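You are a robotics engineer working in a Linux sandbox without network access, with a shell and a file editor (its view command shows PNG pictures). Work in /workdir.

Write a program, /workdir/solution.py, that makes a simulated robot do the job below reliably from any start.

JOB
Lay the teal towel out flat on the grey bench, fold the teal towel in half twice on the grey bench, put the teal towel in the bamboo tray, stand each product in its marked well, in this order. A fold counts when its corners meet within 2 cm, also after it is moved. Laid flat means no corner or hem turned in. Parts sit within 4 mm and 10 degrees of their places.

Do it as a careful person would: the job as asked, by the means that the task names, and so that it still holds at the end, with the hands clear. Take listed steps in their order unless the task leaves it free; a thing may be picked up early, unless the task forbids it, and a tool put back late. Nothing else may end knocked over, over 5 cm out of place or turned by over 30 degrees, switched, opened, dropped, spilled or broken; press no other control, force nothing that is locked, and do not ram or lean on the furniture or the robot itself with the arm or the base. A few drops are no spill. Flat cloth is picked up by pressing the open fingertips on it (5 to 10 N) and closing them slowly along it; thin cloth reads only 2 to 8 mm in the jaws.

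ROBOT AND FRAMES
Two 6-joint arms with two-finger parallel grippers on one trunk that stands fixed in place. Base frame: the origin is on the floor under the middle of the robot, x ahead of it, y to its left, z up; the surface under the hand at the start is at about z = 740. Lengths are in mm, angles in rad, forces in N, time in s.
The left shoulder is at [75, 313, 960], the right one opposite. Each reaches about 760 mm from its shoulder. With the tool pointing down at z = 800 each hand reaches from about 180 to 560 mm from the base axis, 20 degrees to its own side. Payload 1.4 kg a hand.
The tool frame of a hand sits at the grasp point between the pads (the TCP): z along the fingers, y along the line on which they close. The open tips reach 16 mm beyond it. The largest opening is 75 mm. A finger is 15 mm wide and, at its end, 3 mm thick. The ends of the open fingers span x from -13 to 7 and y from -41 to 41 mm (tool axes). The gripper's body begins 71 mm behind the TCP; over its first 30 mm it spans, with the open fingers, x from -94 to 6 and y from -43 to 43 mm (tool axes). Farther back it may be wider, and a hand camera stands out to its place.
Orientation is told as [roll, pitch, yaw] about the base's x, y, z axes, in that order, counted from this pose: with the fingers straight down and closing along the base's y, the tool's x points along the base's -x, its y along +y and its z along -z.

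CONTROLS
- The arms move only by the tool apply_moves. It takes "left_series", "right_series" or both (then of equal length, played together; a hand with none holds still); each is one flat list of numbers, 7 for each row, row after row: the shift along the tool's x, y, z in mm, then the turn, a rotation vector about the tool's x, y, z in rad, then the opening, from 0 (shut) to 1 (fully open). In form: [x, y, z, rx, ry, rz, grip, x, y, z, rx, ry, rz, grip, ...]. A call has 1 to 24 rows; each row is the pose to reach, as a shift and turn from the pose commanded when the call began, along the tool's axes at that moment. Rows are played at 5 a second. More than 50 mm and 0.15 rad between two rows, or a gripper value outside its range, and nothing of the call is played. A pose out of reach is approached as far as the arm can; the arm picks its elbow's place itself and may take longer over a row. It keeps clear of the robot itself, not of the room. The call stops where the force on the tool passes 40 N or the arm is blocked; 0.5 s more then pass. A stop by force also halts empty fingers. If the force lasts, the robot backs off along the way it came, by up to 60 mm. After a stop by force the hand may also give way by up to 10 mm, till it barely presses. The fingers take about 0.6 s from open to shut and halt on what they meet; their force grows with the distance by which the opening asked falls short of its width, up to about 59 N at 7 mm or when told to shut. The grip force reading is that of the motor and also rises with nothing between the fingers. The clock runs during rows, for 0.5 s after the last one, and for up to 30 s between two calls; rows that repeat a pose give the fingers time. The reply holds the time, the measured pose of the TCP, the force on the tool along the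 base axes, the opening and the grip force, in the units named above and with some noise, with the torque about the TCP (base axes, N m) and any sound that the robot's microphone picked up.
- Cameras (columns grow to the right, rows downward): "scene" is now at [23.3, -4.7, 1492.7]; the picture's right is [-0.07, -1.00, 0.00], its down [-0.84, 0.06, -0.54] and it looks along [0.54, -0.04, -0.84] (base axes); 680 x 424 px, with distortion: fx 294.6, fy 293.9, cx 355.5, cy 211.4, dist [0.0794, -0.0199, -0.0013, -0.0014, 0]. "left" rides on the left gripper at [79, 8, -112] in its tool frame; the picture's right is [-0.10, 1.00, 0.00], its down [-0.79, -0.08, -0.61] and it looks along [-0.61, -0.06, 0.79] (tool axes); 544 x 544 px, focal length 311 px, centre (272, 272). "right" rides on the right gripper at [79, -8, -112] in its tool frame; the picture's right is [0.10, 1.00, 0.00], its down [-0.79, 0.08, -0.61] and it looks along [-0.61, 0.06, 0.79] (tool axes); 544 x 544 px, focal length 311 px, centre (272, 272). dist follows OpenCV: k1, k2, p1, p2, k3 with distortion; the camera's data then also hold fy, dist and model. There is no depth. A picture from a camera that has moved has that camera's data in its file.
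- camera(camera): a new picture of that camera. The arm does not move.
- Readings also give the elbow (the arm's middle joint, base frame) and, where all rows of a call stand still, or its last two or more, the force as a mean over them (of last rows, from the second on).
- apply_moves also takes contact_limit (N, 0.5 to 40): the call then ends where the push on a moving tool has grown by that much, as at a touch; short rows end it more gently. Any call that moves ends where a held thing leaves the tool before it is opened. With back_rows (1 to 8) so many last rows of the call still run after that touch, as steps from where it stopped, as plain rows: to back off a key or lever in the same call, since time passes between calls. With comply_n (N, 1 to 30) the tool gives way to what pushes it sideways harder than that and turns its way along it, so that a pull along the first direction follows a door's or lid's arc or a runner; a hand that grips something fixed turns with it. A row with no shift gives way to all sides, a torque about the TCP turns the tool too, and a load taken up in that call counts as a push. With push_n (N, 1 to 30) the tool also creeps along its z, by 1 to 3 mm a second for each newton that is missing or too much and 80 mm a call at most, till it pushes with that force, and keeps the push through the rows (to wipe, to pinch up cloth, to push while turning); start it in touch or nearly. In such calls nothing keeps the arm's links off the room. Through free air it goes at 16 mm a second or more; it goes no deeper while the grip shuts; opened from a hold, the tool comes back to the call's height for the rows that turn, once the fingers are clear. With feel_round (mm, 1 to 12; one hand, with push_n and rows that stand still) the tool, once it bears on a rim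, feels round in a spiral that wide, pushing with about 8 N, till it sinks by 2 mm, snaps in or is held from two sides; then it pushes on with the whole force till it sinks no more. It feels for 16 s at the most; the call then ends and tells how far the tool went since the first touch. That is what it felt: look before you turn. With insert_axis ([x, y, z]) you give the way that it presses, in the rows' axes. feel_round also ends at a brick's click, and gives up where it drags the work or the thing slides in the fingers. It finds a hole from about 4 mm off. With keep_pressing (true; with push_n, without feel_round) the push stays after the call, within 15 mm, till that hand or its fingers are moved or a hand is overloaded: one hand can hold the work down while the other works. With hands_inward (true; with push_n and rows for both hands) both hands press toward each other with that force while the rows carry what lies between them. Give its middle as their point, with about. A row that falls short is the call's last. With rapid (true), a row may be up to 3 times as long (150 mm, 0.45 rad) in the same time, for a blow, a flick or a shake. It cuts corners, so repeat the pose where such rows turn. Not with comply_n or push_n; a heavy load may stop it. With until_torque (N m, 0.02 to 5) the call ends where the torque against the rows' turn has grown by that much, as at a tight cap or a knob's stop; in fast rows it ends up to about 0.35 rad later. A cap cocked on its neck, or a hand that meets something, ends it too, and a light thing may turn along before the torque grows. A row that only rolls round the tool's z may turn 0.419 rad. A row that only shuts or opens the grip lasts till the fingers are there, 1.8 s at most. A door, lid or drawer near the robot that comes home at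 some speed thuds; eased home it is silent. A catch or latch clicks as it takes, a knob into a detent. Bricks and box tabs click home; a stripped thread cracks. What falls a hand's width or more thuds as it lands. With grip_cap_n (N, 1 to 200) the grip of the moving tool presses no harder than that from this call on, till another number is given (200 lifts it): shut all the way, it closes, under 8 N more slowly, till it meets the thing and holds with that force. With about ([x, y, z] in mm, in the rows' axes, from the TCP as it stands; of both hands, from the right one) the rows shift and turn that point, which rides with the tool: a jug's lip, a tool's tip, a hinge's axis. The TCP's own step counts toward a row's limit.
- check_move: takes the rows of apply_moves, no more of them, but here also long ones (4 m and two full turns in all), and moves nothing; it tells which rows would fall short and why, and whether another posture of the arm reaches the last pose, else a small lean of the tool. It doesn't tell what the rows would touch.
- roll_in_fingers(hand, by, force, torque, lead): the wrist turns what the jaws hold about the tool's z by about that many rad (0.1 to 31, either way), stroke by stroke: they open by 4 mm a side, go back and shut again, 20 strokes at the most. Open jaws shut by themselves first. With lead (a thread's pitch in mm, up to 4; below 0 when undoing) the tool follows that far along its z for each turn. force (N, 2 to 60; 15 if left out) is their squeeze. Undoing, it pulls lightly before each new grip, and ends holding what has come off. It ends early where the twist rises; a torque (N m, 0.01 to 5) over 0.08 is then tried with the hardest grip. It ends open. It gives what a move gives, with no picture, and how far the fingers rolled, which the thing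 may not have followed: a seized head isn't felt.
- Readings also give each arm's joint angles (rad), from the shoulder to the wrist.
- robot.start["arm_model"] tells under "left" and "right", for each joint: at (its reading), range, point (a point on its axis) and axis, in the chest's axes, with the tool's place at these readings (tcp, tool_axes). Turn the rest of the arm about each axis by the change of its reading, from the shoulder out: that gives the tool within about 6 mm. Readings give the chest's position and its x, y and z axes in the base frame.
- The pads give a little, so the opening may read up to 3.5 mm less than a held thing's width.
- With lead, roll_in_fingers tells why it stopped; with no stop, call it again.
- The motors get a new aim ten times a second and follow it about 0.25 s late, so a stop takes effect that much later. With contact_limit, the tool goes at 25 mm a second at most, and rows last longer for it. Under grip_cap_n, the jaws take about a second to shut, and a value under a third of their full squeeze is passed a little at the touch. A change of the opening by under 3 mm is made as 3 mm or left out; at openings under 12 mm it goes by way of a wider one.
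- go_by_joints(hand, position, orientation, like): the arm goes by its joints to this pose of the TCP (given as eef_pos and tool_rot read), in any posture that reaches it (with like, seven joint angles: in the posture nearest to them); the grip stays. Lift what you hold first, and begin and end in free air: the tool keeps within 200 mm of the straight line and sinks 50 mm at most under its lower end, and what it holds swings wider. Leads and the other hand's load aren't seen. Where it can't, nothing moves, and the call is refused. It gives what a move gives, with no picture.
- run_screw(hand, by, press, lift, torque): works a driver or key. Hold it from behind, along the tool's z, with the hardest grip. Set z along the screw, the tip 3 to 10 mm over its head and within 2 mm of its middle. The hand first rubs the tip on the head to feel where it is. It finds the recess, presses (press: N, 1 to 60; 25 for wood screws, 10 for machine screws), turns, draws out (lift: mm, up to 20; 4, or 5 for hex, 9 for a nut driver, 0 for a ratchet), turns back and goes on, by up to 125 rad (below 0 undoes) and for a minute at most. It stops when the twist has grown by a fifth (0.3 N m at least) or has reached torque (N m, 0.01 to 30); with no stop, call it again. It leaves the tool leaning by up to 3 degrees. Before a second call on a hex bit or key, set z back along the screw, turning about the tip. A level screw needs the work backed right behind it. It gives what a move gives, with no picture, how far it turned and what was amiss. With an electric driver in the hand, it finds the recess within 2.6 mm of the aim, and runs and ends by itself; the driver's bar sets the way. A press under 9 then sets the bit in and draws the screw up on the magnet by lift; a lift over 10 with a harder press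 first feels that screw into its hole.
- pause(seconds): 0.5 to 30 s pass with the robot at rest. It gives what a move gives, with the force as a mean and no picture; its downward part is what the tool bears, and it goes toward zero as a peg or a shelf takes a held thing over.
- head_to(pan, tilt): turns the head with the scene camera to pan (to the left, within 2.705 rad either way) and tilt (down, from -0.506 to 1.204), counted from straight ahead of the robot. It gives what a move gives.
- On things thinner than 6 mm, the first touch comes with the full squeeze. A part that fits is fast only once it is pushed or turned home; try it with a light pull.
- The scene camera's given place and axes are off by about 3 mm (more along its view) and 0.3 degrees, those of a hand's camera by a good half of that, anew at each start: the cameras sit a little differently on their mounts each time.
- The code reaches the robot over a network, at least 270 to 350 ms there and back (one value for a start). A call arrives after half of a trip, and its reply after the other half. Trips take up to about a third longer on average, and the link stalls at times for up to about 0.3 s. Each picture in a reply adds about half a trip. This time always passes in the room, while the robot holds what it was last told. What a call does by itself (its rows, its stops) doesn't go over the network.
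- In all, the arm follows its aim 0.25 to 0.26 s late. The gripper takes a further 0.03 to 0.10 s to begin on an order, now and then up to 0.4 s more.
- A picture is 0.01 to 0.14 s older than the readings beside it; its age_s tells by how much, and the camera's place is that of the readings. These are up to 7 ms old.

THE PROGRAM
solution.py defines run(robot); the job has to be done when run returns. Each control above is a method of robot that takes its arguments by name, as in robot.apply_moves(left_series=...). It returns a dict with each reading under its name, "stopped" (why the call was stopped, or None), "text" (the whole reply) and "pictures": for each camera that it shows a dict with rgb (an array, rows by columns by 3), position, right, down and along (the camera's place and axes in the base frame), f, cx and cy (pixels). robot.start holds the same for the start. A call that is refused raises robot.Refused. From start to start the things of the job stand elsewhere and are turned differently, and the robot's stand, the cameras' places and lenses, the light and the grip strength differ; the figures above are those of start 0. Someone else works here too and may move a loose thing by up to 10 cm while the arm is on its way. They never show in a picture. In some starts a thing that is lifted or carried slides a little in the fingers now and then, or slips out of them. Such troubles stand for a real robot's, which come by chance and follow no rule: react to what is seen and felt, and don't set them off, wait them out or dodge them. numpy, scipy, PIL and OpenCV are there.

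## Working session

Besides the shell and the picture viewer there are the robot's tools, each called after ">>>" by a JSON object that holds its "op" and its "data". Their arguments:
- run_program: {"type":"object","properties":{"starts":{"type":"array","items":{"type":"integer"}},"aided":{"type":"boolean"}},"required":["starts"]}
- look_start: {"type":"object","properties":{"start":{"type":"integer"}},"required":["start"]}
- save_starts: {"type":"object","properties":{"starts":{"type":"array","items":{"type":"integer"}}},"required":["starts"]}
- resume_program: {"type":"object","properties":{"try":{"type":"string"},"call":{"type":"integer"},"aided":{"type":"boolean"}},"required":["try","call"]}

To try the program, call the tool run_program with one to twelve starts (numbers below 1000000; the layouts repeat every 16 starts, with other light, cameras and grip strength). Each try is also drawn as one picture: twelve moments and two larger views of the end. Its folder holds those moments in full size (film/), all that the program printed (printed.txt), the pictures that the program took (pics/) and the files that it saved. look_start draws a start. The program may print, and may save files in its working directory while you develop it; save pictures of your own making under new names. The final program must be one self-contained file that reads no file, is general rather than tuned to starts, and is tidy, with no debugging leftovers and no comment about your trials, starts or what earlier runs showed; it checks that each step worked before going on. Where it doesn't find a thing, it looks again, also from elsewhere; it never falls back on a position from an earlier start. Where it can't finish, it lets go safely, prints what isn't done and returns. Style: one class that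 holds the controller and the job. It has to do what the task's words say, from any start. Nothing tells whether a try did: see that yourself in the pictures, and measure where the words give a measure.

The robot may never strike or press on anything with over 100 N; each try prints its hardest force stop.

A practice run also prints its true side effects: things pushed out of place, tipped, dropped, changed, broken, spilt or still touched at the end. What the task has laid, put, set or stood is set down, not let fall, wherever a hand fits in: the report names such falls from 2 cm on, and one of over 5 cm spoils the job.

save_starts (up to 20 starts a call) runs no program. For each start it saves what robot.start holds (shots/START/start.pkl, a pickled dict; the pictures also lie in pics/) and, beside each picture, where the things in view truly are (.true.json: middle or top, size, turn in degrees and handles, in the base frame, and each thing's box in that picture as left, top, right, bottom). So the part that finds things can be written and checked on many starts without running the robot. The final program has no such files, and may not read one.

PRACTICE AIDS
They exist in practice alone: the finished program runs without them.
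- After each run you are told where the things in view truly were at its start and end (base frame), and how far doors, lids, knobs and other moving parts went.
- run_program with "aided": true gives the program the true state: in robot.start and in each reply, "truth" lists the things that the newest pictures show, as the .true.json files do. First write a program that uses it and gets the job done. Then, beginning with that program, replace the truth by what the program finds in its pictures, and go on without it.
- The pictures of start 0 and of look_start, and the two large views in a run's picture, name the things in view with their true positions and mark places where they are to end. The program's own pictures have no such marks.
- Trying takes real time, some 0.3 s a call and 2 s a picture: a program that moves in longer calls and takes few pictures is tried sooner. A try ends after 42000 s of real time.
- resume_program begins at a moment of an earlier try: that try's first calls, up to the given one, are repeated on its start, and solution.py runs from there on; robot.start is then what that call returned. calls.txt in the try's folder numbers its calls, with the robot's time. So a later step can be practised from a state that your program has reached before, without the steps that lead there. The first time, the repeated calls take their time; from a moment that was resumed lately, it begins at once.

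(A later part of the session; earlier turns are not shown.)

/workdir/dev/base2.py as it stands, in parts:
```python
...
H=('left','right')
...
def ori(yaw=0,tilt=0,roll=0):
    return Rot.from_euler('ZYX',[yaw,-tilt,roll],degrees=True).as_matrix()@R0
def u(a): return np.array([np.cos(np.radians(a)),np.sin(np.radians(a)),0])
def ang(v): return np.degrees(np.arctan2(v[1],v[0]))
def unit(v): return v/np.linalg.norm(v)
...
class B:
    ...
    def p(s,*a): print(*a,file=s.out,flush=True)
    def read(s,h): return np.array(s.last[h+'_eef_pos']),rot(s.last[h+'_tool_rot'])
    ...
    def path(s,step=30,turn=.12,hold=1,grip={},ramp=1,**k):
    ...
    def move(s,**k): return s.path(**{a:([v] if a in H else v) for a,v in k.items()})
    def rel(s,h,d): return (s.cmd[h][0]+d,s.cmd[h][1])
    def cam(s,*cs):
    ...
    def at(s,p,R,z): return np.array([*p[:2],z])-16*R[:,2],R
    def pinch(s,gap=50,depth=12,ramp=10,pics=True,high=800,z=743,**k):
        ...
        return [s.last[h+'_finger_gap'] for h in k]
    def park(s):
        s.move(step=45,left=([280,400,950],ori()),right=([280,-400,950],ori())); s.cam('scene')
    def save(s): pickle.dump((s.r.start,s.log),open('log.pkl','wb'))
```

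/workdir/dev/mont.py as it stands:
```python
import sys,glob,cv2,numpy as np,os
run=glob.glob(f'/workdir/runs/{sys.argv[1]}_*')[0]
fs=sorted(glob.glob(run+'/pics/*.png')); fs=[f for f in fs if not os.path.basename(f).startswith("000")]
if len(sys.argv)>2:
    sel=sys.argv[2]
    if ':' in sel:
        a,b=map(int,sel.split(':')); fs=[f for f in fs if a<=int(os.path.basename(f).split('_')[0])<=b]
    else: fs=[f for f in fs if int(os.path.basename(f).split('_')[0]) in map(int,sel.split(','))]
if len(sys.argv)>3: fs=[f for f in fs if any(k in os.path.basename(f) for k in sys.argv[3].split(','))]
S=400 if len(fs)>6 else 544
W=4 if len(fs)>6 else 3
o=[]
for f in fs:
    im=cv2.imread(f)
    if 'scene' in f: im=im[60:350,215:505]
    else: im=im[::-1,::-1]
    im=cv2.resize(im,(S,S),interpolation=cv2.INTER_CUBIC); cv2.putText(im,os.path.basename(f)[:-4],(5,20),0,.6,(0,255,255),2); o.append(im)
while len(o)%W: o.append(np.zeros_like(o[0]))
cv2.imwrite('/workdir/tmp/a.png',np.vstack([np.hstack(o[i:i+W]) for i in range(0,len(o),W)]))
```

```bash
cd /workdir; cat runs/012_start0/out.txt; python3 dev/mont.py 012
```

```text
1 towel [[202, -189, 748], [511, -205, 743], [512, 110, 743], [199, 115, 743]] 748.0 0.99
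2 89.7 left at [484.3  95.4 902.2] err [ 4.3 -0.6  6.2] [-0.9 -0.2  0.2] F [2.3, -2.2, 1.4] gap 0.0
2 89.7 right at [ 479.  -189.8  904.8] err [-0.   1.2  8.8] [ 0.8 -0.4 -0.1] F [-2.4, -3.0, 1.7] gap 0.0
3 91.4 left at [481.5  95.7 825.6] err [ 1.5 -0.3  9.6] [-1.1 -0.2  0.1] F [1.0, 0.3, 1.1] gap 50.4
3 91.4 right at [ 478.3 -188.1  826.7] err [-0.7  2.9 10.7] [ 0.7 -0.2  0.2] F [0.2, 0.9, 0.9] gap 50.4
4 93.1 left at [480.8  96.4 779.3] err [0.8 0.4 7.3] [-0.8 -0.1  0.1] F [8.3, -4.3, -1.7] gap 50.4
4 93.1 right at [ 478.  -187.4  780.8] err [-1.   3.6  8.8] [ 0.7 -0.   0.2] F [0.8, -0.5, 0.9] gap 50.4
5 95.4 left at [480.7  95.5 762. ] err [ 1.5 -0.1 15. ] [-0.8 -0.1  0. ] F [0.1, -0.4, 2.7] gap 50.4
5 95.4 right at [ 479.8 -188.8  763. ] err [-0.1  5.8 16. ] [ 0.7 -0.   0.2] F [-1.0, -0.1, 3.5] gap 49.7
7 towel [[202, -189, 748], [511, -205, 743], [512, 110, 742], [199, 115, 743]] 748.0 0.99
8 99.8 left at [468.4  93.6 761.7] err [14.2 -2.  14.7] [-1.  -2.4 -0. ] F [2.4, -1.0, 3.7] gap 3.8
8 99.8 right at [ 470.2 -188.3  761.8] err [15.3  6.4 14.8] [ 1.4 -3.   0.5] F [2.5, 0.0, 3.4] gap 4.9
10 towel [[214, -198, 747], [486, -206, 743], [486, 109, 742], [212, 116, 743]] 761.0 0.9
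11 105.5 left at [317.   99.9 867.7] err [5.3 1.4 4.4] [-0.1 -0.2  0. ] F [2.1, -2.2, -0.5] gap 3.8
11 105.5 right at [ 314.  -178.7  867.5] err [-0.3  0.8  4.2] [0.3 0.3 0.7] F [5.1, 0.4, -2.2] gap 4.9
13 towel [[214, -198, 747], [316, -194, 830], [326, 113, 832], [213, 116, 743]] 868.0 0.47
14 110.1 left at [234.1 100.  781.5] err [ 5.1 -1.   8.5] [-0.6 -0.4  0.1] F [0.2, 0.2, 0.9] gap 3.8
14 110.1 right at [ 232.  -174.   780.2] err [-0.   1.   7.2] [0.7 0.1 0.5] F [0.4, 0.9, 2.1] gap 4.9
16 towel [[216, -199, 744], [244, -187, 755], [249, 112, 753], [214, 117, 743]] 781.0 0.41
17 112.5 left at [232.4 100.  780.5] err [ 3.4 -1.   7.5] [-0.5 -0.4  0. ] F [-0.3, 1.1, 1.6] gap 30.1
17 112.5 right at [ 231.9 -173.9  780.1] err [-0.1  1.1  7.1] [0.6 0.1 0.6] F [0.2, 0.1, 1.2] gap 29.7
19 towel [[216, -199, 745], [242, -187, 755], [256, 114, 755], [214, 117, 743]] 788.0 0.41
20 115.7 left at [231.8 101.3 856.6] err [2.8 0.3 3.6] [-0.2 -0.1  0.1] F [-0.1, 0.0, -0.9] gap 30.1
20 115.7 right at [ 231.1 -175.   856. ] err [-0.9  0.   3. ] [0.6 0.2 0.3] F [2.0, 0.3, 0.6] gap 29.7
21 towel [[216, -199, 745], [242, -187, 755], [256, 115, 755], [214, 117, 743]] 788.0 0.41
22 120.1 left at [283.7 399.3 952. ] err [ 3.7 -0.7  2. ] [-0.4 -0.1 -0.3] F [1.8, 0.2, -0.7] gap 30.1
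22 120.1 right at [ 279.  -400.2  952.6] err [-1.  -0.2  2.6] [0.6 0.2 0.5] F [-2.5, 2.1, -1.3] gap 29.7
23 towel [[216, -199, 745], [242, -187, 755], [256, 115, 755], [214, 117, 743]] 788.0 0.41
```

View /workdir/tmp/a.png

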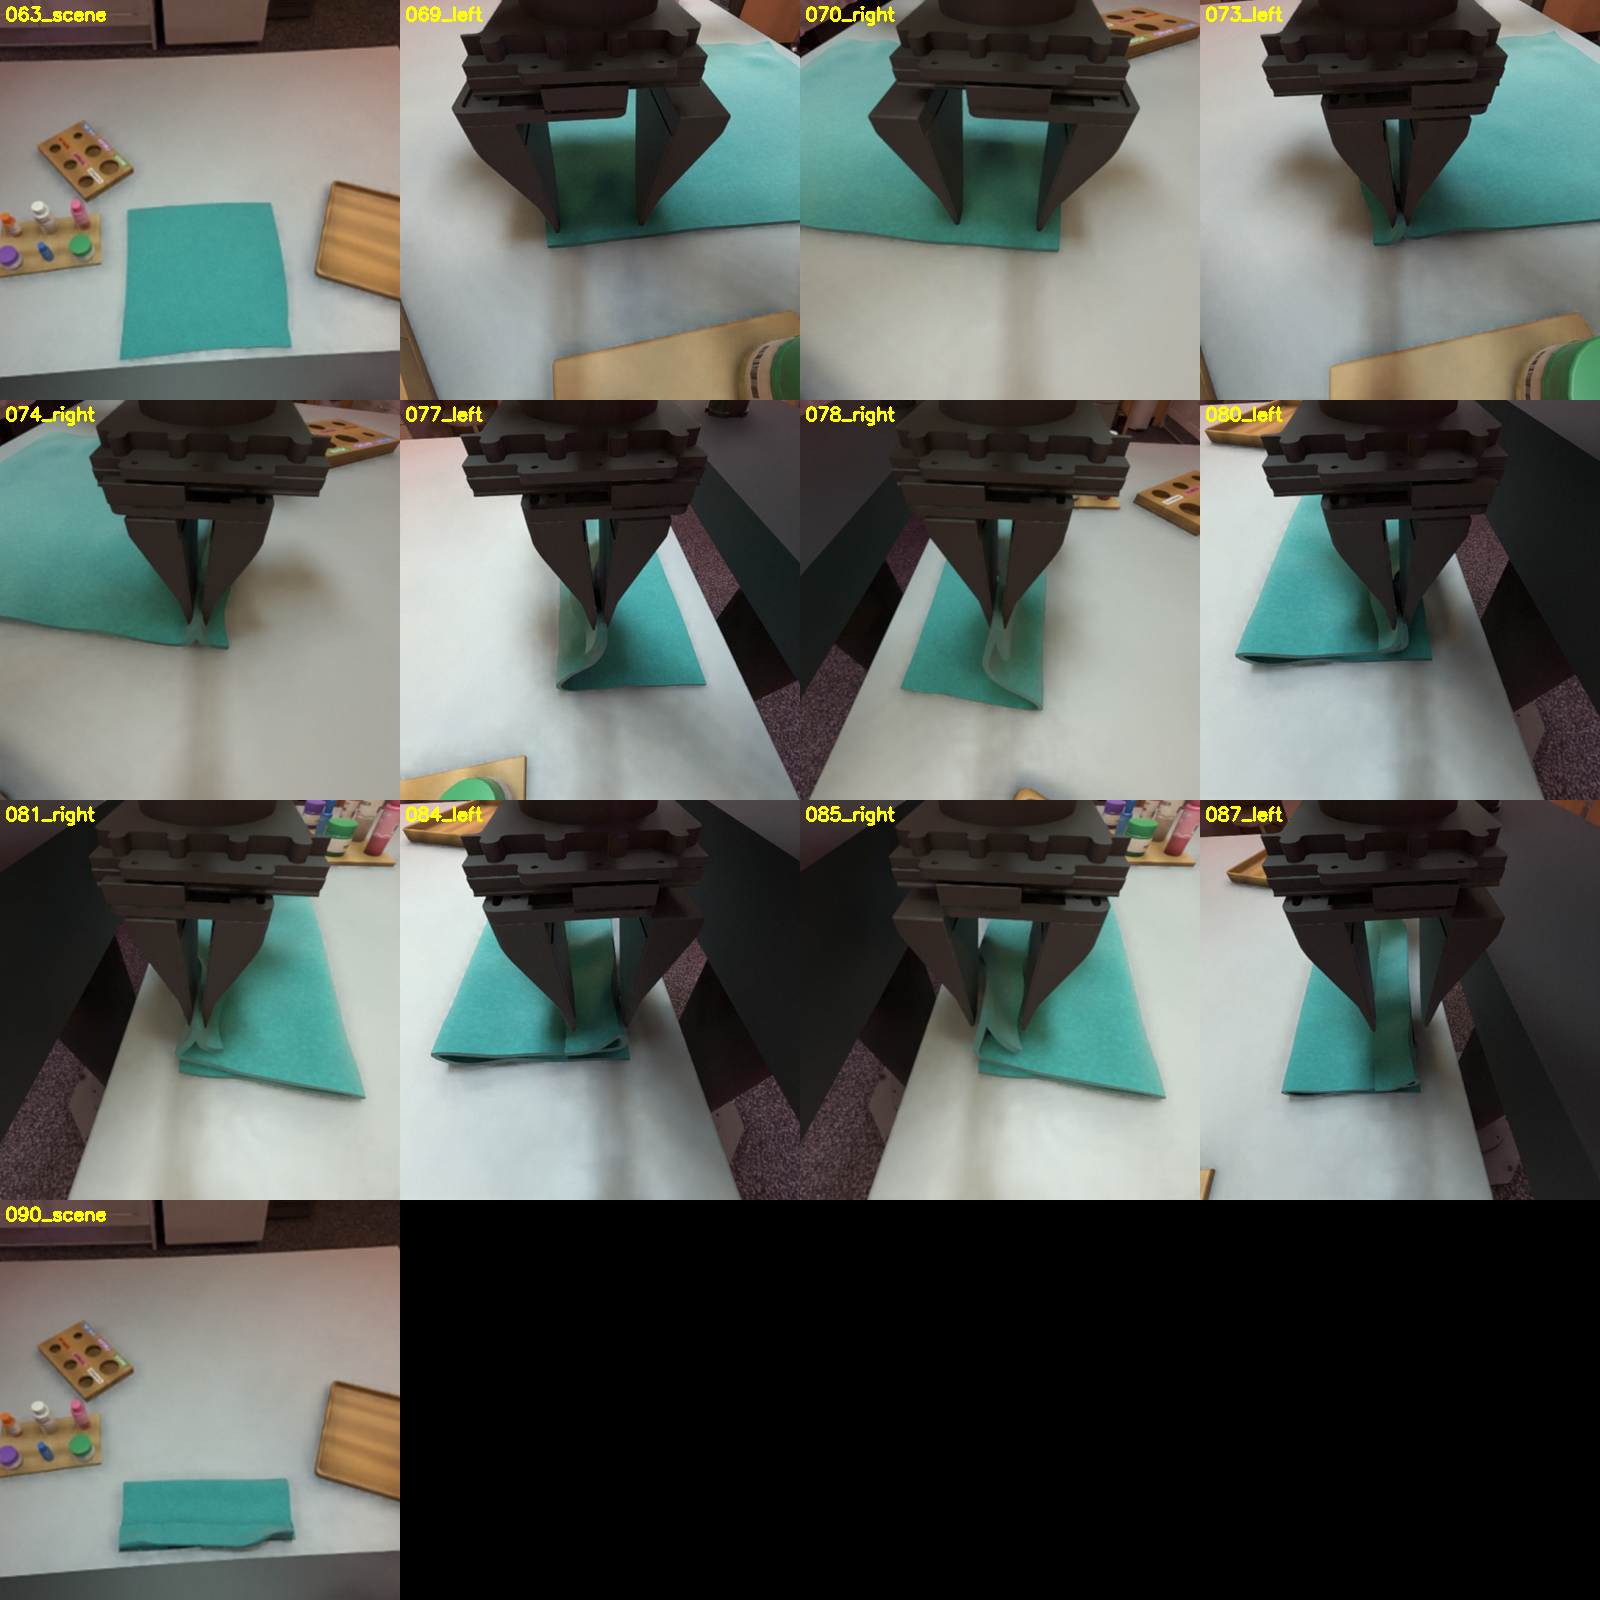

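```bash
cd /workdir; sed -i 's/^def ang(v)/def lean(R,d,a): return Rot.from_rotvec(np.radians(a)*u(d-90)).as_matrix()@R\nSG={"left":1,"right":-1}\ndef ang(v)/' dev/base2.py
cat > dev/e2.py <<'EOF'
def run(robot):
    b=B(robot); b.cam('scene'); c=b.towel
    P={'left':(c[2]+c[3])/2+[0,-16,0],'right':(c[1]+c[0])/2+[0,12,0]}
    R={h:ori(-90*SG[h]) for h in H}
    b.move(**{h:b.at(P[h],R[h],880) for h in H})
    b.pinch(gap=42,**{h:(P[h],R[h],np.zeros(3)) for h in H})
    W=lambda x,z,l,e=0:{h:b.at([x,P[h][1]+e*SG[h]],lean(R[h],0,l),z) for h in H}
    def go(*w,**k): b.path(**k,**{h:[W(*a)[h] for a in w] for h in H})
    go((357,830,0),(357,900,0),(420,925,5),(480,925,10),step=15)
    b.cam('scene','left','right')
    go((440,880,15),(380,810,25),(330,765,35),(310,758,40),step=12)
    b.cam('left','right')
    b.move(grip={h:.3 for h in H},hold=0)
    b.move(**{h:b.rel(h,[-10,0,80]) for h in H})
    b.cam('left')
    b.park(); b.save()
EOF
cat dev/base2.py dev/e2.py > solution.py
```

```text
(no output)
```

>>> {"op": "resume_program", "data": {"try": "011_start0", "call": 47, "aided": true}}

```text
start 0: the program ran to its end; ended at 129 s after 22 calls; force stops 0; side effects: none; picture: runs/013_start0/film.png
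truly, at the start (base frame, mm): teal towel middle [404.0, 1.0, 758.0], its own corners [[280.0, -23.0, 743.0], [403.0, -98.0, 743.0], [526.0, -28.0, 743.0], [370.0, 110.0, 743.0]], 35% lying open; grey bench top [600.0, -55.0, 740.0], turned -90.0 degrees; facial tray top [399.0, -414.0, 745.0], turned -112.0 degrees; facial caddy middle [657.0, 210.0, 750.0], turned 38.0 degrees; small cleanser bottle middle [473.0, 266.0, 792.0], turned -85.0 degrees; small toner bottle middle [478.0, 198.0, 788.0], turned -85.0 degrees; small serum bottle middle [467.0, 334.0, 781.0], turned -85.0 degrees; small mask jar middle [410.0, 193.0, 769.0], turned -85.0 degrees; small cream jar middle [399.0, 328.0, 768.0], turned -85.0 degrees; small eye gel vial middle [405.0, 261.0, 776.0], turned -85.0 degrees; goods board middle [439.0, 263.0, 744.0], turned -85.0 degrees; bamboo tray middle [399.0, -414.0, 751.0], turned -112.0 degrees
truly, at the end (base frame, mm): teal towel middle [367.0, -49.0, 747.0], its own corners [[427.0, -206.0, 743.0], [438.0, -205.0, 747.0], [447.0, 107.0, 749.0], [440.0, 109.0, 743.0]], 51% lying open; grey bench top [600.0, -55.0, 740.0], turned -90.0 degrees; facial tray top [399.0, -414.0, 745.0], turned -112.0 degrees; facial caddy middle [657.0, 210.0, 750.0], turned 38.0 degrees; small cleanser bottle middle [473.0, 266.0, 792.0], turned -85.0 degrees; small toner bottle middle [478.0, 198.0, 788.0], turned -85.0 degrees; small serum bottle middle [467.0, 334.0, 781.0], turned -85.0 degrees; small mask jar middle [410.0, 193.0, 769.0], turned -85.0 degrees; small cream jar middle [399.0, 328.0, 768.0], turned -85.0 degrees; small eye gel vial middle [405.0, 261.0, 776.0], turned -85.0 degrees; bamboo tray middle [399.0, -414.0, 751.0], turned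 -112.0 degrees; goods board middle [439.0, 263.0, 744.0], turned -85.0 degrees
```

```bash
cd /workdir; cat runs/013_start0/out.txt; python3 dev/mont.py 013
```

```text
1 towel [[202, -189, 748], [511, -205, 743], [512, 110, 743], [199, 115, 743]] 748.0 0.99
2 89.7 left at [358.2  95.9 901.2] err [ 2.7 -0.6  5.2] [-0.9  0.   0.3] F [-1.3, 0.4, 0.3] gap 0.0
2 89.7 right at [ 354.4 -184.4  903.4] err [-2.1  0.6  7.4] [0.7 0.3 0. ] F [-0.4, -1.9, 0.7] gap 0.0
3 91.4 left at [355.6  96.2 823.9] err [ 0.1 -0.3  7.9] [-0.9  0.   0.4] F [0.7, 0.5, 0.9] gap 42.3
3 91.4 right at [ 356.  -182.2  826. ] err [-0.5  2.8 10. ] [0.8 0.1 0.1] F [-0.2, 0.9, 0.6] gap 41.6
4 92.9 left at [356.1  95.8 778.9] err [ 0.6 -0.7  6.9] [-0.9  0.   0.4] F [0.4, 0.4, 0.0] gap 42.3
4 92.9 right at [ 355.7 -181.5  780. ] err [-0.8  3.5  8. ] [0.9 0.1 0.2] F [4.8, 1.9, -0.8] gap 41.6
5 94.8 left at [355.7  95.7 761. ] err [ 0.8 -1.5 14. ] [-0.9 -0.   0.3] F [0.1, 1.3, 5.1] gap 42.3
5 94.8 right at [ 356.1 -181.9  761.3] err [-1.2  6.6 14.3] [0.9 0.  0.1] F [-0.1, 0.7, 5.3] gap 41.6
7 towel [[202, -189, 748], [511, -205, 743], [512, 110, 743], [199, 115, 743]] 748.0 0.99
8 105.7 left at [356.7  95.7 761. ] err [ 1.8 -1.5 14. ] [-1.   0.   0.2] F [-1.2, 0.2, 5.3] gap 5.2
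8 105.7 right at [ 357.6 -182.9  761.1] err [ 0.3  5.6 14.1] [ 1.  -0.3  0.1] F [-2.1, 0.1, 4.6] gap 4.5
10 towel [[219, -204, 747], [481, -206, 743], [492, 108, 743], [217, 114, 743]] 760.0 0.88
11 112.1 left at [477.2  96.3 945. ] err [-0.1 -0.2  4.3] [-0.9  0.8  0. ] F [-2.6, 0.6, -1.2] gap 5.2
11 112.1 right at [ 473.6 -182.4  944.4] err [-3.6  2.6  3.7] [1.1 1.  0.1] F [-1.2, -0.9, -0.7] gap 4.2
14 towel [[469, -201, 789], [491, -193, 792], [487, 109, 788], [477, 112, 788]] 942.0 0.12
15 119.5 left at [300.5  95.5 775.7] err [ 0.8 -1.   5.5] [-0.7  1.  -0.1] F [0.3, 0.1, 0.6] gap 4.9
15 119.5 right at [ 298.8 -180.5  775.7] err [-0.9  4.5  5.4] [1.3 0.4 0.5] F [0.7, 0.6, 0.4] gap 4.2
17 towel [[425, -206, 743], [436, -205, 747], [447, 107, 749], [440, 109, 743]] 774.0 0.49
18 121.8 left at [300.3  95.2 775.6] err [ 0.6 -1.3  5.4] [-0.8  1.  -0.2] F [0.5, 1.1, 0.9] gap 22.0
18 121.8 right at [ 298.9 -181.3  776.1] err [-0.8  3.7  5.8] [0.9 0.1 0.5] F [-0.2, 0.6, 0.7] gap 22.4
19 123.5 left at [290.6  96.7 853. ] err [0.8 0.2 2.7] [-0.5  0.7  0.1] F [0.7, 0.6, -1.6] gap 22.0
19 123.5 right at [ 287.8 -184.8  852.4] err [-1.9  0.2  2.1] [0.4 0.7 0.7] F [1.2, -0.1, -1.6] gap 22.4
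20 towel [[427, -206, 743], [438, -205, 747], [447, 107, 749], [440, 109, 743]] 769.0 0.51
21 128.1 left at [282.9 400.8 952.2] err [2.9 0.8 2.2] [-0.1  0.1  0.2] F [-0.8, -0.7, -1.1] gap 22.0
21 128.1 right at [ 278.9 -400.4  952.4] err [-1.1 -0.4  2.4] [0.3 0.2 0.6] F [-3.1, 1.2, -0.9] gap 22.4
22 towel [[427, -206, 743], [438, -205, 747], [447, 107, 749], [440, 109, 743]] 769.0 0.51
```

View /workdir/tmp/a.png

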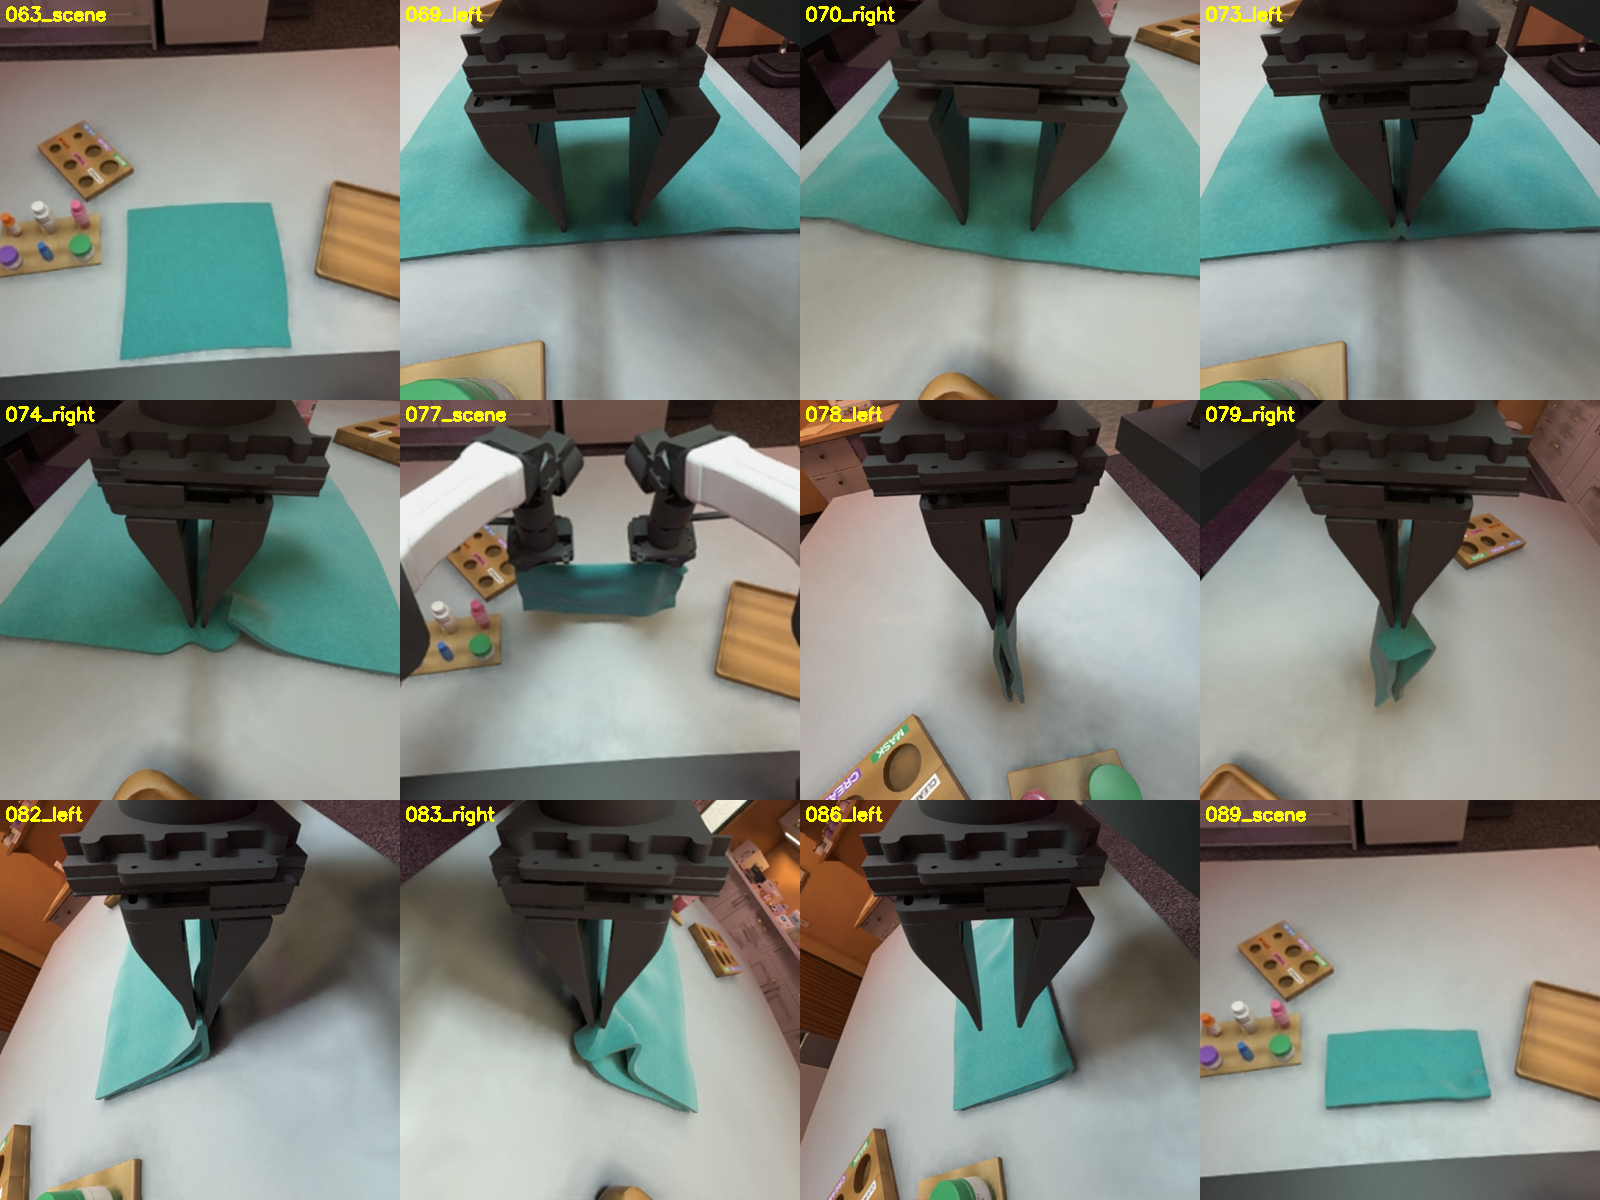

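```bash
cd /workdir; tail -2 runs/013_start0/calls.txt
cat > dev/e3.py <<'EOF'
def run(robot):
    b=B(robot); b.cam('scene'); c=b.towel
    P=np.array([367,c[:,1].mean(),0]); h='right'; R=ori(0)
    b.move(right=b.at(P,R,880))
    b.pinch(gap=50,depth=16,z=746,right=(P,R,np.zeros(3)))
    b.move(left=([330,200,860],ori(-90,25)))
    b.move(step=12,right=b.at(P,R,800)); b.cam('left','right')
    b.move(step=12,right=b.at(P,R,870)); b.cam('left','right')
    b.move(step=12,right=b.at(P,R,940)); b.cam('left','right','scene')
    b.save()
EOF
cat dev/base2.py dev/e3.py > solution.py
```

```text
68 128.1 s apply_moves
69 128.5 s camera
```

>>> {"op": "resume_program", "data": {"try": "013_start0", "call": 68, "aided": true}}

```text
start 0: the program ran to its end; ended at 162 s after 19 calls; force stops 0; side effects: facial teal towel is still touched; picture: runs/014_start0/film.png
truly, at the start (base frame, mm): teal towel middle [404.0, 1.0, 758.0], its own corners [[280.0, -23.0, 743.0], [403.0, -98.0, 743.0], [526.0, -28.0, 743.0], [370.0, 110.0, 743.0]], 35% lying open; grey bench top [600.0, -55.0, 740.0], turned -90.0 degrees; facial tray top [399.0, -414.0, 745.0], turned -112.0 degrees; facial caddy middle [657.0, 210.0, 750.0], turned 38.0 degrees; small cleanser bottle middle [473.0, 266.0, 792.0], turned -85.0 degrees; small toner bottle middle [478.0, 198.0, 788.0], turned -85.0 degrees; small serum bottle middle [467.0, 334.0, 781.0], turned -85.0 degrees; small mask jar middle [410.0, 193.0, 769.0], turned -85.0 degrees; small cream jar middle [399.0, 328.0, 768.0], turned -85.0 degrees; small eye gel vial middle [405.0, 261.0, 776.0], turned -85.0 degrees; goods board middle [439.0, 263.0, 744.0], turned -85.0 degrees; bamboo tray middle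 [399.0, -414.0, 751.0], turned -112.0 degrees
truly, at the end (base frame, mm): teal towel middle [353.0, -42.0, 866.0], its own corners [[393.0, -52.0, 773.0], [397.0, -71.0, 779.0], [414.0, -16.0, 782.0], [393.0, -33.0, 767.0]], 13% lying open; grey bench top [600.0, -55.0, 740.0], turned -90.0 degrees; facial caddy middle [657.0, 210.0, 750.0], turned 38.0 degrees; small cleanser bottle middle [473.0, 266.0, 792.0], turned -85.0 degrees; small toner bottle middle [478.0, 198.0, 788.0], turned -85.0 degrees; small mask jar middle [410.0, 193.0, 769.0], turned -85.0 degrees; small cream jar middle [399.0, 328.0, 768.0], turned -85.0 degrees; small eye gel vial middle [405.0, 261.0, 776.0], turned -85.0 degrees; goods board middle [439.0, 263.0, 744.0], turned -85.0 degrees; bamboo tray middle [399.0, -414.0, 751.0], turned -112.0 degrees
```

```bash
cd /workdir; cat runs/014_start0/out.txt; python3 dev/mont.py 014
```

```text
1 towel [[427, -206, 743], [438, -205, 747], [447, 107, 749], [440, 109, 743]] 769.0 0.51
2 132.4 right at [368.8 -47.1 898.3] err [1.8 1.6 2.3] [ 1.  -0.  -0.1] F [-2.4, -2.5, -0.6] gap 22.4
3 134.0 right at [367.4 -46.1 821.2] err [0.4 2.6 5.2] [ 1.  -0.1  0. ] F [0.1, 0.2, 1.4] gap 50.4
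4 135.5 right at [367.9 -45.6 780.7] err [0.9 3.2 5.7] [ 0.8 -0.  -0.1] F [-2.0, -1.7, 1.4] gap 50.4
5 137.4 right at [369.2 -46.7 766.8] err [ 3.1  5.3 20.8] [ 1.  -0.1 -0.3] F [-1.8, 0.2, 6.5] gap 50.4
6 towel [[427, -206, 743], [438, -205, 747], [447, 107, 749], [440, 108, 743]] 769.0 0.51
7 146.0 right at [369.7 -46.6 766.5] err [ 3.6  5.3 20.5] [ 1.3  0.1 -0.1] F [-0.2, -0.4, 7.8] gap 7.0
8 towel [[422, -193, 743], [434, -193, 747], [438, 98, 748], [431, 98, 743]] 783.0 0.46
9 150.5 left at [327.9 201.  863. ] err [-2.1  1.   3. ] [-0.5  0.1  0.3] F [-0.4, 1.3, 0.7] gap 22.0
10 152.7 right at [367.3 -48.  813.2] err [ 0.3  0.7 -2.8] [ 0.8  0.9 -0.1] F [0.5, -0.3, -1.9] gap 6.6
12 towel [[415, -180, 743], [427, -180, 747], [434, 87, 748], [426, 88, 743]] 821.0 0.41
13 156.1 right at [368.1 -47.3 882.6] err [ 1.1  1.5 -3.4] [ 0.6  1.  -0.1] F [1.3, 0.3, -1.5] gap 6.6
15 towel [[397, -119, 743], [409, -120, 747], [429, 19, 748], [420, 20, 743]] 891.0 0.22
16 159.5 right at [368.5 -46.6 956.7] err [1.5 2.2 0.7] [ 0.9  0.7 -0. ] F [-0.9, -1.7, -0.9] gap 6.6
19 towel [[393, -51, 773], [397, -71, 779], [413, -14, 782], [393, -32, 767]] 961.0 0.13
```

View /workdir/tmp/a.png

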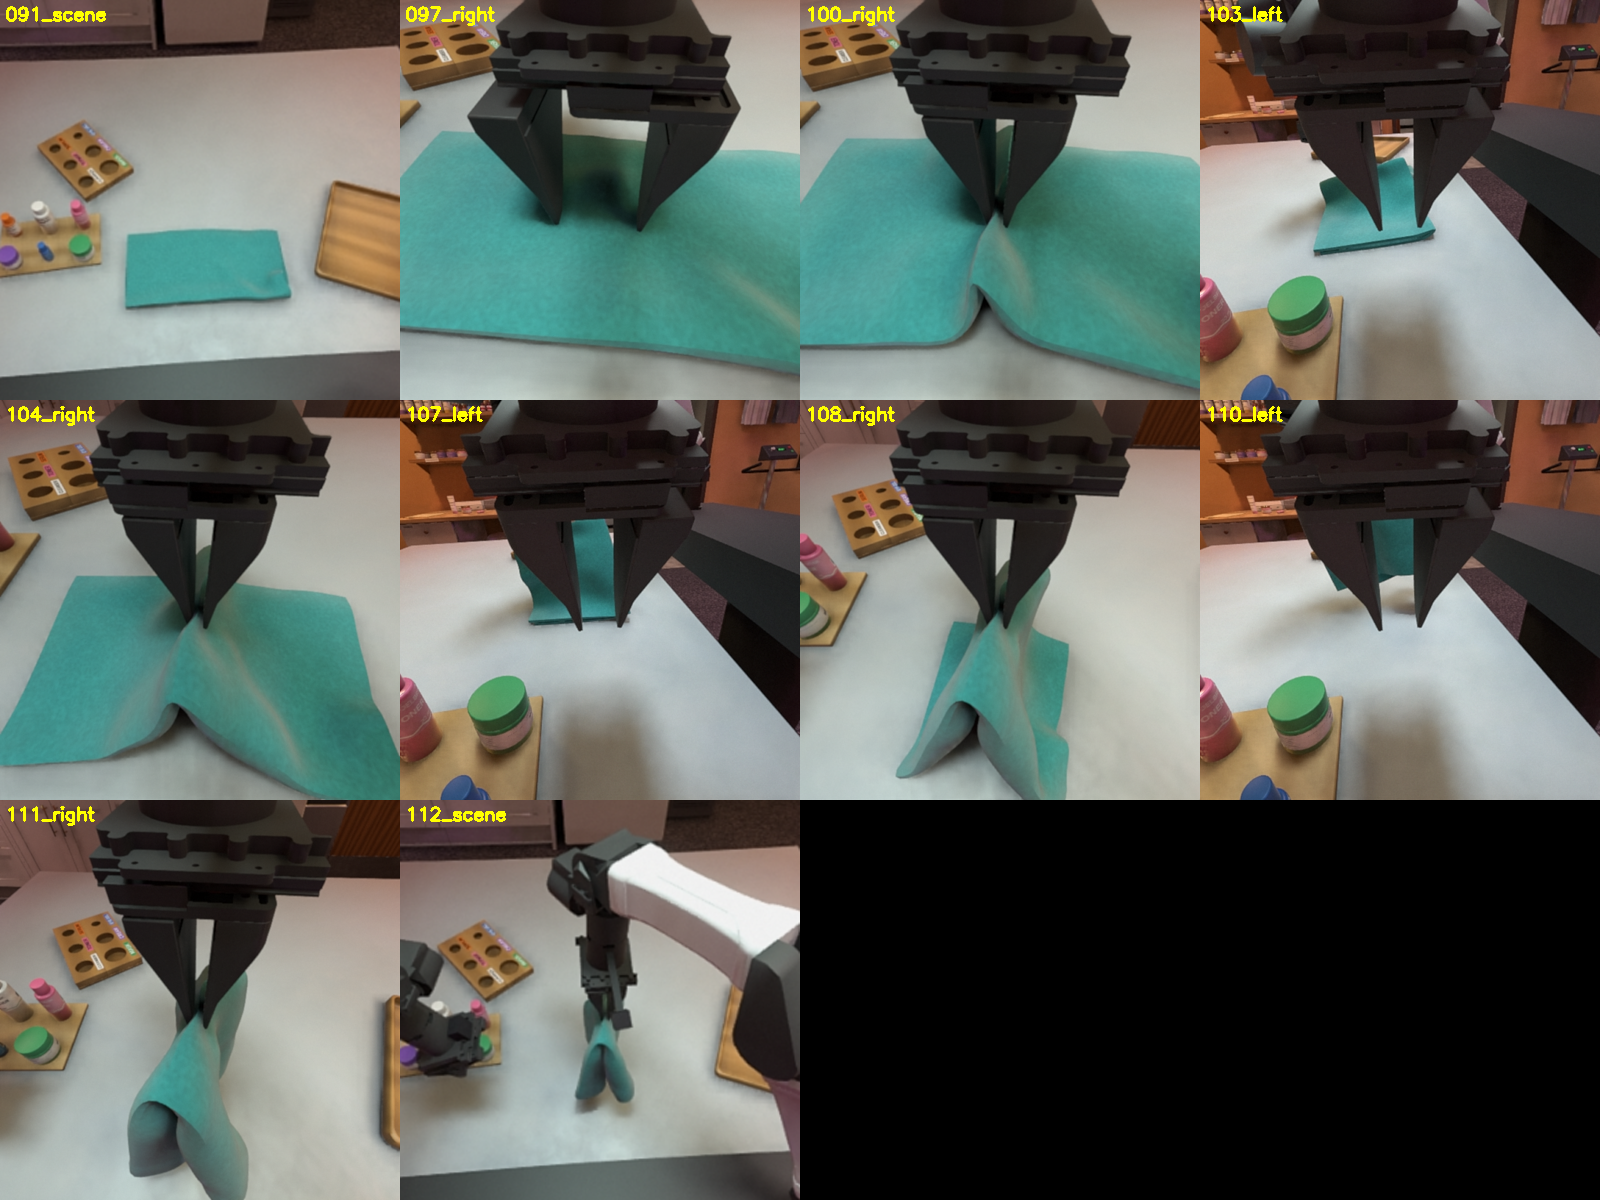

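```bash
cd /workdir; tail -5 runs/014_start0/calls.txt
cat > dev/e4.py <<'EOF'
def run(robot):
    b=B(robot); R=ori(0); x=367
    b.move(left=([280,300,950],ori(-45,0)))
    W=lambda y,z,l:b.at([x,y],lean(R,90,l),z)
    b.path(step=15,right=[W(20,935,0)])
    b.path(step=12,right=[W(-20,885,15),W(-80,815,25)]); b.cam('right')
    b.path(step=12,right=[W(-130,770,35),W(-150,758,40)]); b.cam('right')
    b.move(grip={'right':.3},hold=0)
    b.move(right=b.rel('right',[0,-20,80]))
    b.cam('right')
    b.park(); b.save()
EOF
cat dev/base2.py dev/e4.py > solution.py
```

```text
83 157.1 s camera
84 159.5 s apply_moves
85 160.1 s camera
86 160.7 s camera
87 161.2 s camera
```

>>> {"op": "resume_program", "data": {"try": "014_start0", "call": 84, "aided": true}}

```text
start 0: the program ran to its end; ended at 178 s after 11 calls; force stops 0; side effects: none; picture: runs/015_start0/film.png
truly, at the start (base frame, mm): teal towel middle [404.0, 1.0, 758.0], its own corners [[280.0, -23.0, 743.0], [403.0, -98.0, 743.0], [526.0, -28.0, 743.0], [370.0, 110.0, 743.0]], 35% lying open; grey bench top [600.0, -55.0, 740.0], turned -90.0 degrees; facial tray top [399.0, -414.0, 745.0], turned -112.0 degrees; facial caddy middle [657.0, 210.0, 750.0], turned 38.0 degrees; small cleanser bottle middle [473.0, 266.0, 792.0], turned -85.0 degrees; small toner bottle middle [478.0, 198.0, 788.0], turned -85.0 degrees; small serum bottle middle [467.0, 334.0, 781.0], turned -85.0 degrees; small mask jar middle [410.0, 193.0, 769.0], turned -85.0 degrees; small cream jar middle [399.0, 328.0, 768.0], turned -85.0 degrees; small eye gel vial middle [405.0, 261.0, 776.0], turned -85.0 degrees; goods board middle [439.0, 263.0, 744.0], turned -85.0 degrees; bamboo tray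 middle [399.0, -414.0, 751.0], turned -112.0 degrees
truly, at the end (base frame, mm): teal towel middle [351.0, -90.0, 758.0], its own corners [[396.0, -24.0, 744.0], [406.0, -49.0, 743.0], [415.0, 5.0, 762.0], [395.0, -6.0, 743.0]], 26% lying open; grey bench top [600.0, -55.0, 740.0], turned -90.0 degrees; facial tray top [399.0, -414.0, 745.0], turned -112.0 degrees; facial caddy middle [657.0, 210.0, 750.0], turned 38.0 degrees; small cleanser bottle middle [473.0, 266.0, 792.0], turned -85.0 degrees; small toner bottle middle [478.0, 198.0, 788.0], turned -85.0 degrees; small serum bottle middle [467.0, 334.0, 781.0], turned -85.0 degrees; small mask jar middle [410.0, 193.0, 769.0], turned -85.0 degrees; small cream jar middle [399.0, 328.0, 768.0], turned -85.0 degrees; small eye gel vial middle [405.0, 261.0, 776.0], turned -85.0 degrees; bamboo tray middle [399.0, -414.0, 751.0], turned -112.0 degrees; goods board middle [439.0, 263.0, 744.0], turned -85.0 degrees
```

```bash
cd /workdir; cat runs/015_start0/out.txt; python3 dev/mont.py 015
```

```text
1 162.4 left at [280.8 297.4 947.4] err [ 0.8 -2.6 -2.6] [-0.3  0.2 -0.6] F [-4.4, -1.2, -2.4] gap 22.0
     >> None ['right hand out of reach, approached as far as the arm can: row 3 (row 3: joint 4 at its end (1 is at the shoulder); short by 7.0 mm and 0.0 rad)']
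2 163.8 right at [366.9 -16.6 955.7] err [ -0.1 -36.6   4.7] [ 0.5 -0.4  0. ] F [-2.9, -2.2, -2.1] gap 6.6
3 167.4 right at [368.7 -86.9 830.9] err [ 1.7 -0.1  1.4] [-1.2 -0.3 -0.6] F [-0.1, 0.3, 0.6] gap 6.3
4 towel [[397, -15, 743], [407, -38, 743], [404, 28, 743], [395, 6, 743]] 836.0 0.21
5 170.9 right at [ 367.6 -158.3  772.4] err [0.6 2.  2.1] [ 0.1 -0.1 -0.2] F [-3.9, -0.2, 3.6] gap 6.3
6 towel [[396, -24, 744], [406, -49, 743], [419, -2, 764], [395, -7, 743]] 785.0 0.25
7 172.7 right at [ 367.7 -159.2  772. ] err [0.7 1.1 1.7] [-0.2 -0.2 -0.4] F [-1.8, 0.1, 1.8] gap 22.0
8 174.4 right at [ 365.8 -179.8  847.4] err [-1.2  0.5 -2.9] [-0.4  0.4 -0.4] F [-0.4, 0.4, -0.5] gap 22.0
9 towel [[396, -24, 744], [406, -49, 743], [415, 5, 762], [395, -6, 743]] 784.0 0.26
10 177.5 left at [280.9 398.5 949.1] err [ 0.9 -1.5 -0.9] [ 0.1  0.  -0.8] F [-0.8, -1.9, -1.0] gap 22.0
10 177.5 right at [ 281.2 -398.1  946. ] err [ 1.2  1.9 -4. ] [ 0.  -0.2 -0.6] F [0.0, 0.4, -0.2] gap 22.0
11 towel [[396, -24, 744], [406, -49, 743], [415, 5, 762], [395, -6, 743]] 784.0 0.26
```

View /workdir/tmp/a.png

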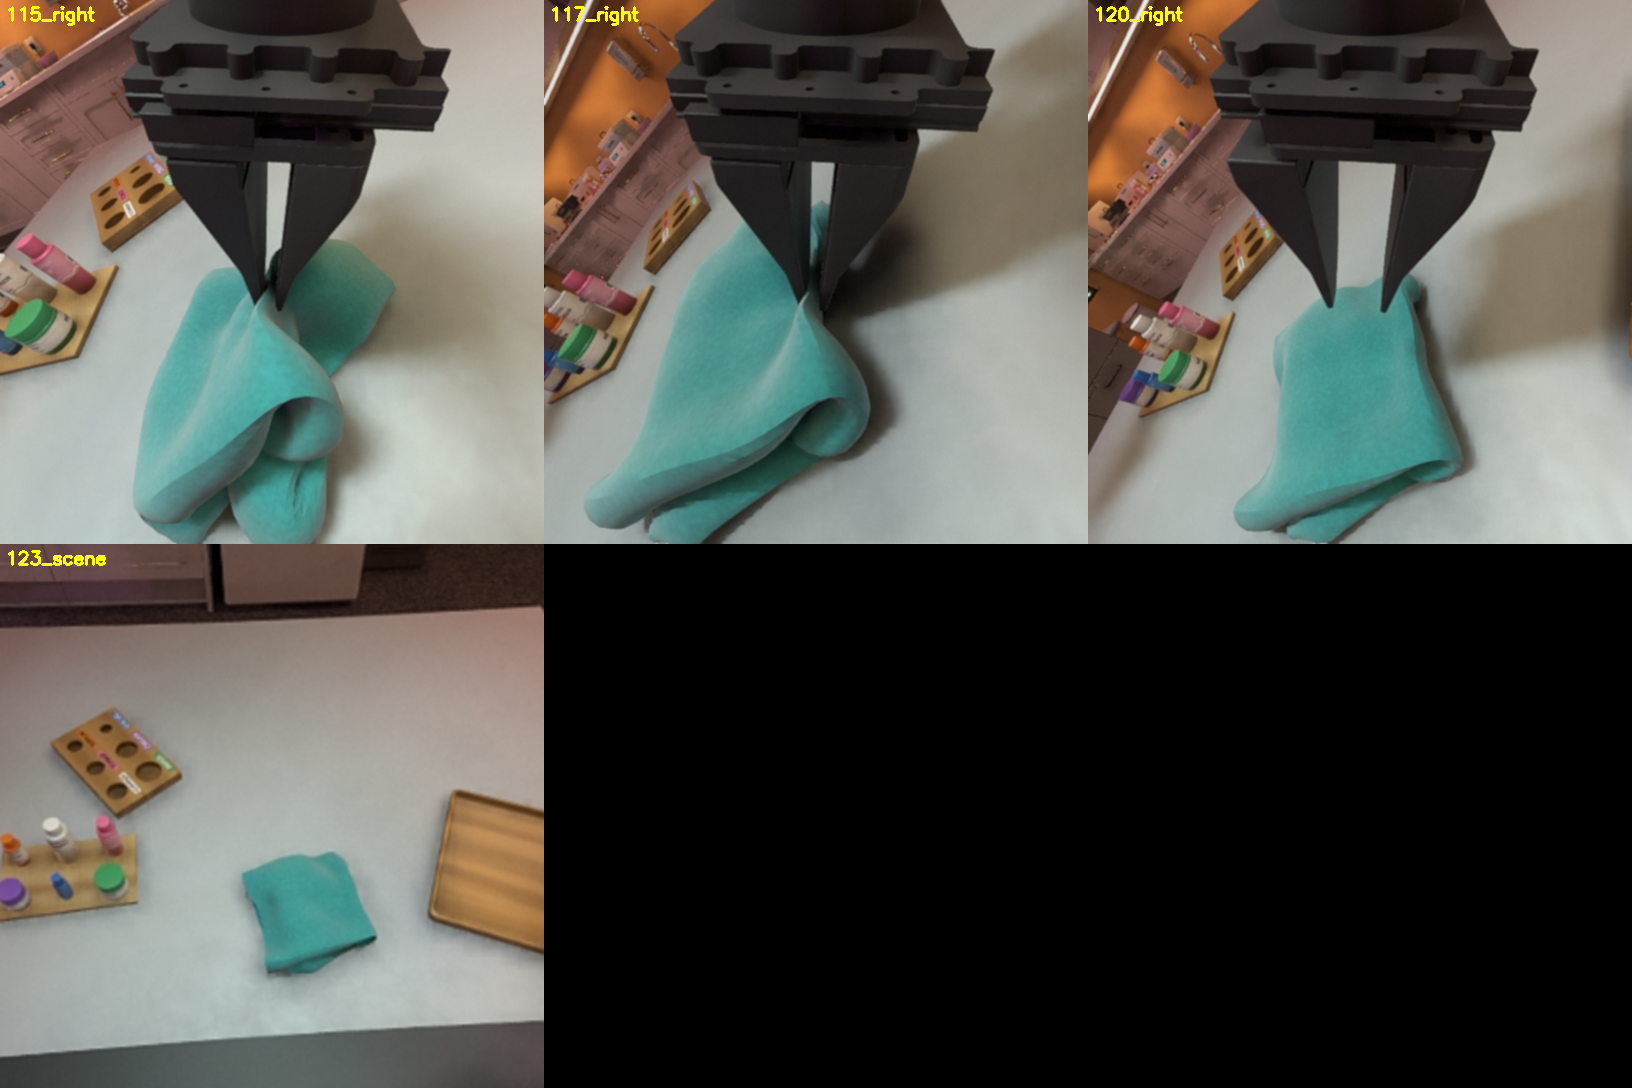

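```bash
cd /workdir; python3 - <<'EOF'
s=open('dev/base2.py').read()
s=s.replace("    def park(s):",'''    def check(s,tag,**T):
        a={}
        for h in T:
            p0,Rm=s.raw[h]
            a[h+'_series']=[float(v) for p,R in T[h] for v in [*(Rm.T@(np.array(p)-p0)),*Rot.from_matrix(Rm.T@R).as_rotvec(),.5]]
        try: t=s.r.check_move(**a)['text']
        except Exception as e: t='REF '+str(e)
        s.p(tag,' | '.join(l[:260] for l in t.split('\\n')))
    def park(s):''')
open('dev/base2.py','w').write(s)
EOF
cat > dev/e5.py <<'EOF'
def run(robot):
    b=B(robot)
    b.move(left=([330,200,900],ori(-45)),right=([330,-250,900],ori(45)))
    C=np.array([380,-45,0])
    for th in (0,45,-45,60,-60):
      for l in (15,25,35):
        d=u(90+th)
        T={}
        for h in H:
            R=lean(ori(-90*SG[h]+th),90+th+(180 if h=='left' else 0),l)
            T[h]=[b.at(C+d*130*SG[h],R,820),b.at(C+d*68*SG[h],R,746),b.at(C+d*68*SG[h],R,925)]
        b.check(f'th {th} lean {l}',**T)
    for near,far in (H,H[::-1]):
      for tn,tf in ((30,0),(30,-15),(40,-10)):
        C=np.array([385,-45,0])
        T={near:[b.at(C+[-68,150*SG[near],0],ori(0,tn),820),b.at(C+[-68,0,0],ori(0,tn),746),b.at(C+[-68,0,0],ori(0,tn),925)],far:[b.at(C+[68,100*SG[far],0],ori(0,tf),820),b.at(C+[68,0,0],ori(0,tf),746),b.at(C+[68,0,0],ori(0,tf),925)]}
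        b.check(f'near {near} {tn} {tf}',**T)
EOF
cat dev/base2.py dev/e5.py > solution.py
```

```text
(no output)
```

>>> {"op": "run_program", "data": {"starts": [0], "aided": true}}

```text
start 0: the program ran to its end; ended at 11 s after 22 calls; force stops 0; side effects: none; picture: runs/016_start0/film.png
truly, at the start (base frame, mm): teal towel middle [404.0, 1.0, 758.0], its own corners [[280.0, -23.0, 743.0], [403.0, -98.0, 743.0], [526.0, -28.0, 743.0], [370.0, 110.0, 743.0]], 35% lying open; grey bench top [600.0, -55.0, 740.0], turned -90.0 degrees; facial tray top [399.0, -414.0, 745.0], turned -112.0 degrees; facial caddy middle [657.0, 210.0, 750.0], turned 38.0 degrees; small cleanser bottle middle [473.0, 266.0, 792.0], turned -85.0 degrees; small toner bottle middle [478.0, 198.0, 788.0], turned -85.0 degrees; small serum bottle middle [467.0, 334.0, 781.0], turned -85.0 degrees; small mask jar middle [410.0, 193.0, 769.0], turned -85.0 degrees; small cream jar middle [399.0, 328.0, 768.0], turned -85.0 degrees; small eye gel vial middle [405.0, 261.0, 776.0], turned -85.0 degrees; goods board middle [439.0, 263.0, 744.0], turned -85.0 degrees; bamboo tray middle [399.0, -414.0, 751.0], turned -112.0 degrees
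truly, at the end (base frame, mm): teal towel middle [404.0, 1.0, 758.0], its own corners [[280.0, -23.0, 743.0], [403.0, -98.0, 743.0], [526.0, -28.0, 743.0], [370.0, 110.0, 743.0]], 35% lying open; grey bench top [600.0, -55.0, 740.0], turned -90.0 degrees; facial tray top [399.0, -414.0, 745.0], turned -112.0 degrees; facial caddy middle [657.0, 210.0, 750.0], turned 38.0 degrees; small cleanser bottle middle [473.0, 266.0, 792.0], turned -85.0 degrees; small toner bottle middle [478.0, 198.0, 788.0], turned -85.0 degrees; small serum bottle middle [467.0, 334.0, 781.0], turned -85.0 degrees; small mask jar middle [410.0, 193.0, 769.0], turned -85.0 degrees; small cream jar middle [399.0, 328.0, 768.0], turned -85.0 degrees; small eye gel vial middle [405.0, 261.0, 776.0], turned -85.0 degrees; goods board middle [439.0, 263.0, 744.0], turned -85.0 degrees; bamboo tray middle [399.0, -414.0, 751.0], turned -112.0 degrees
```

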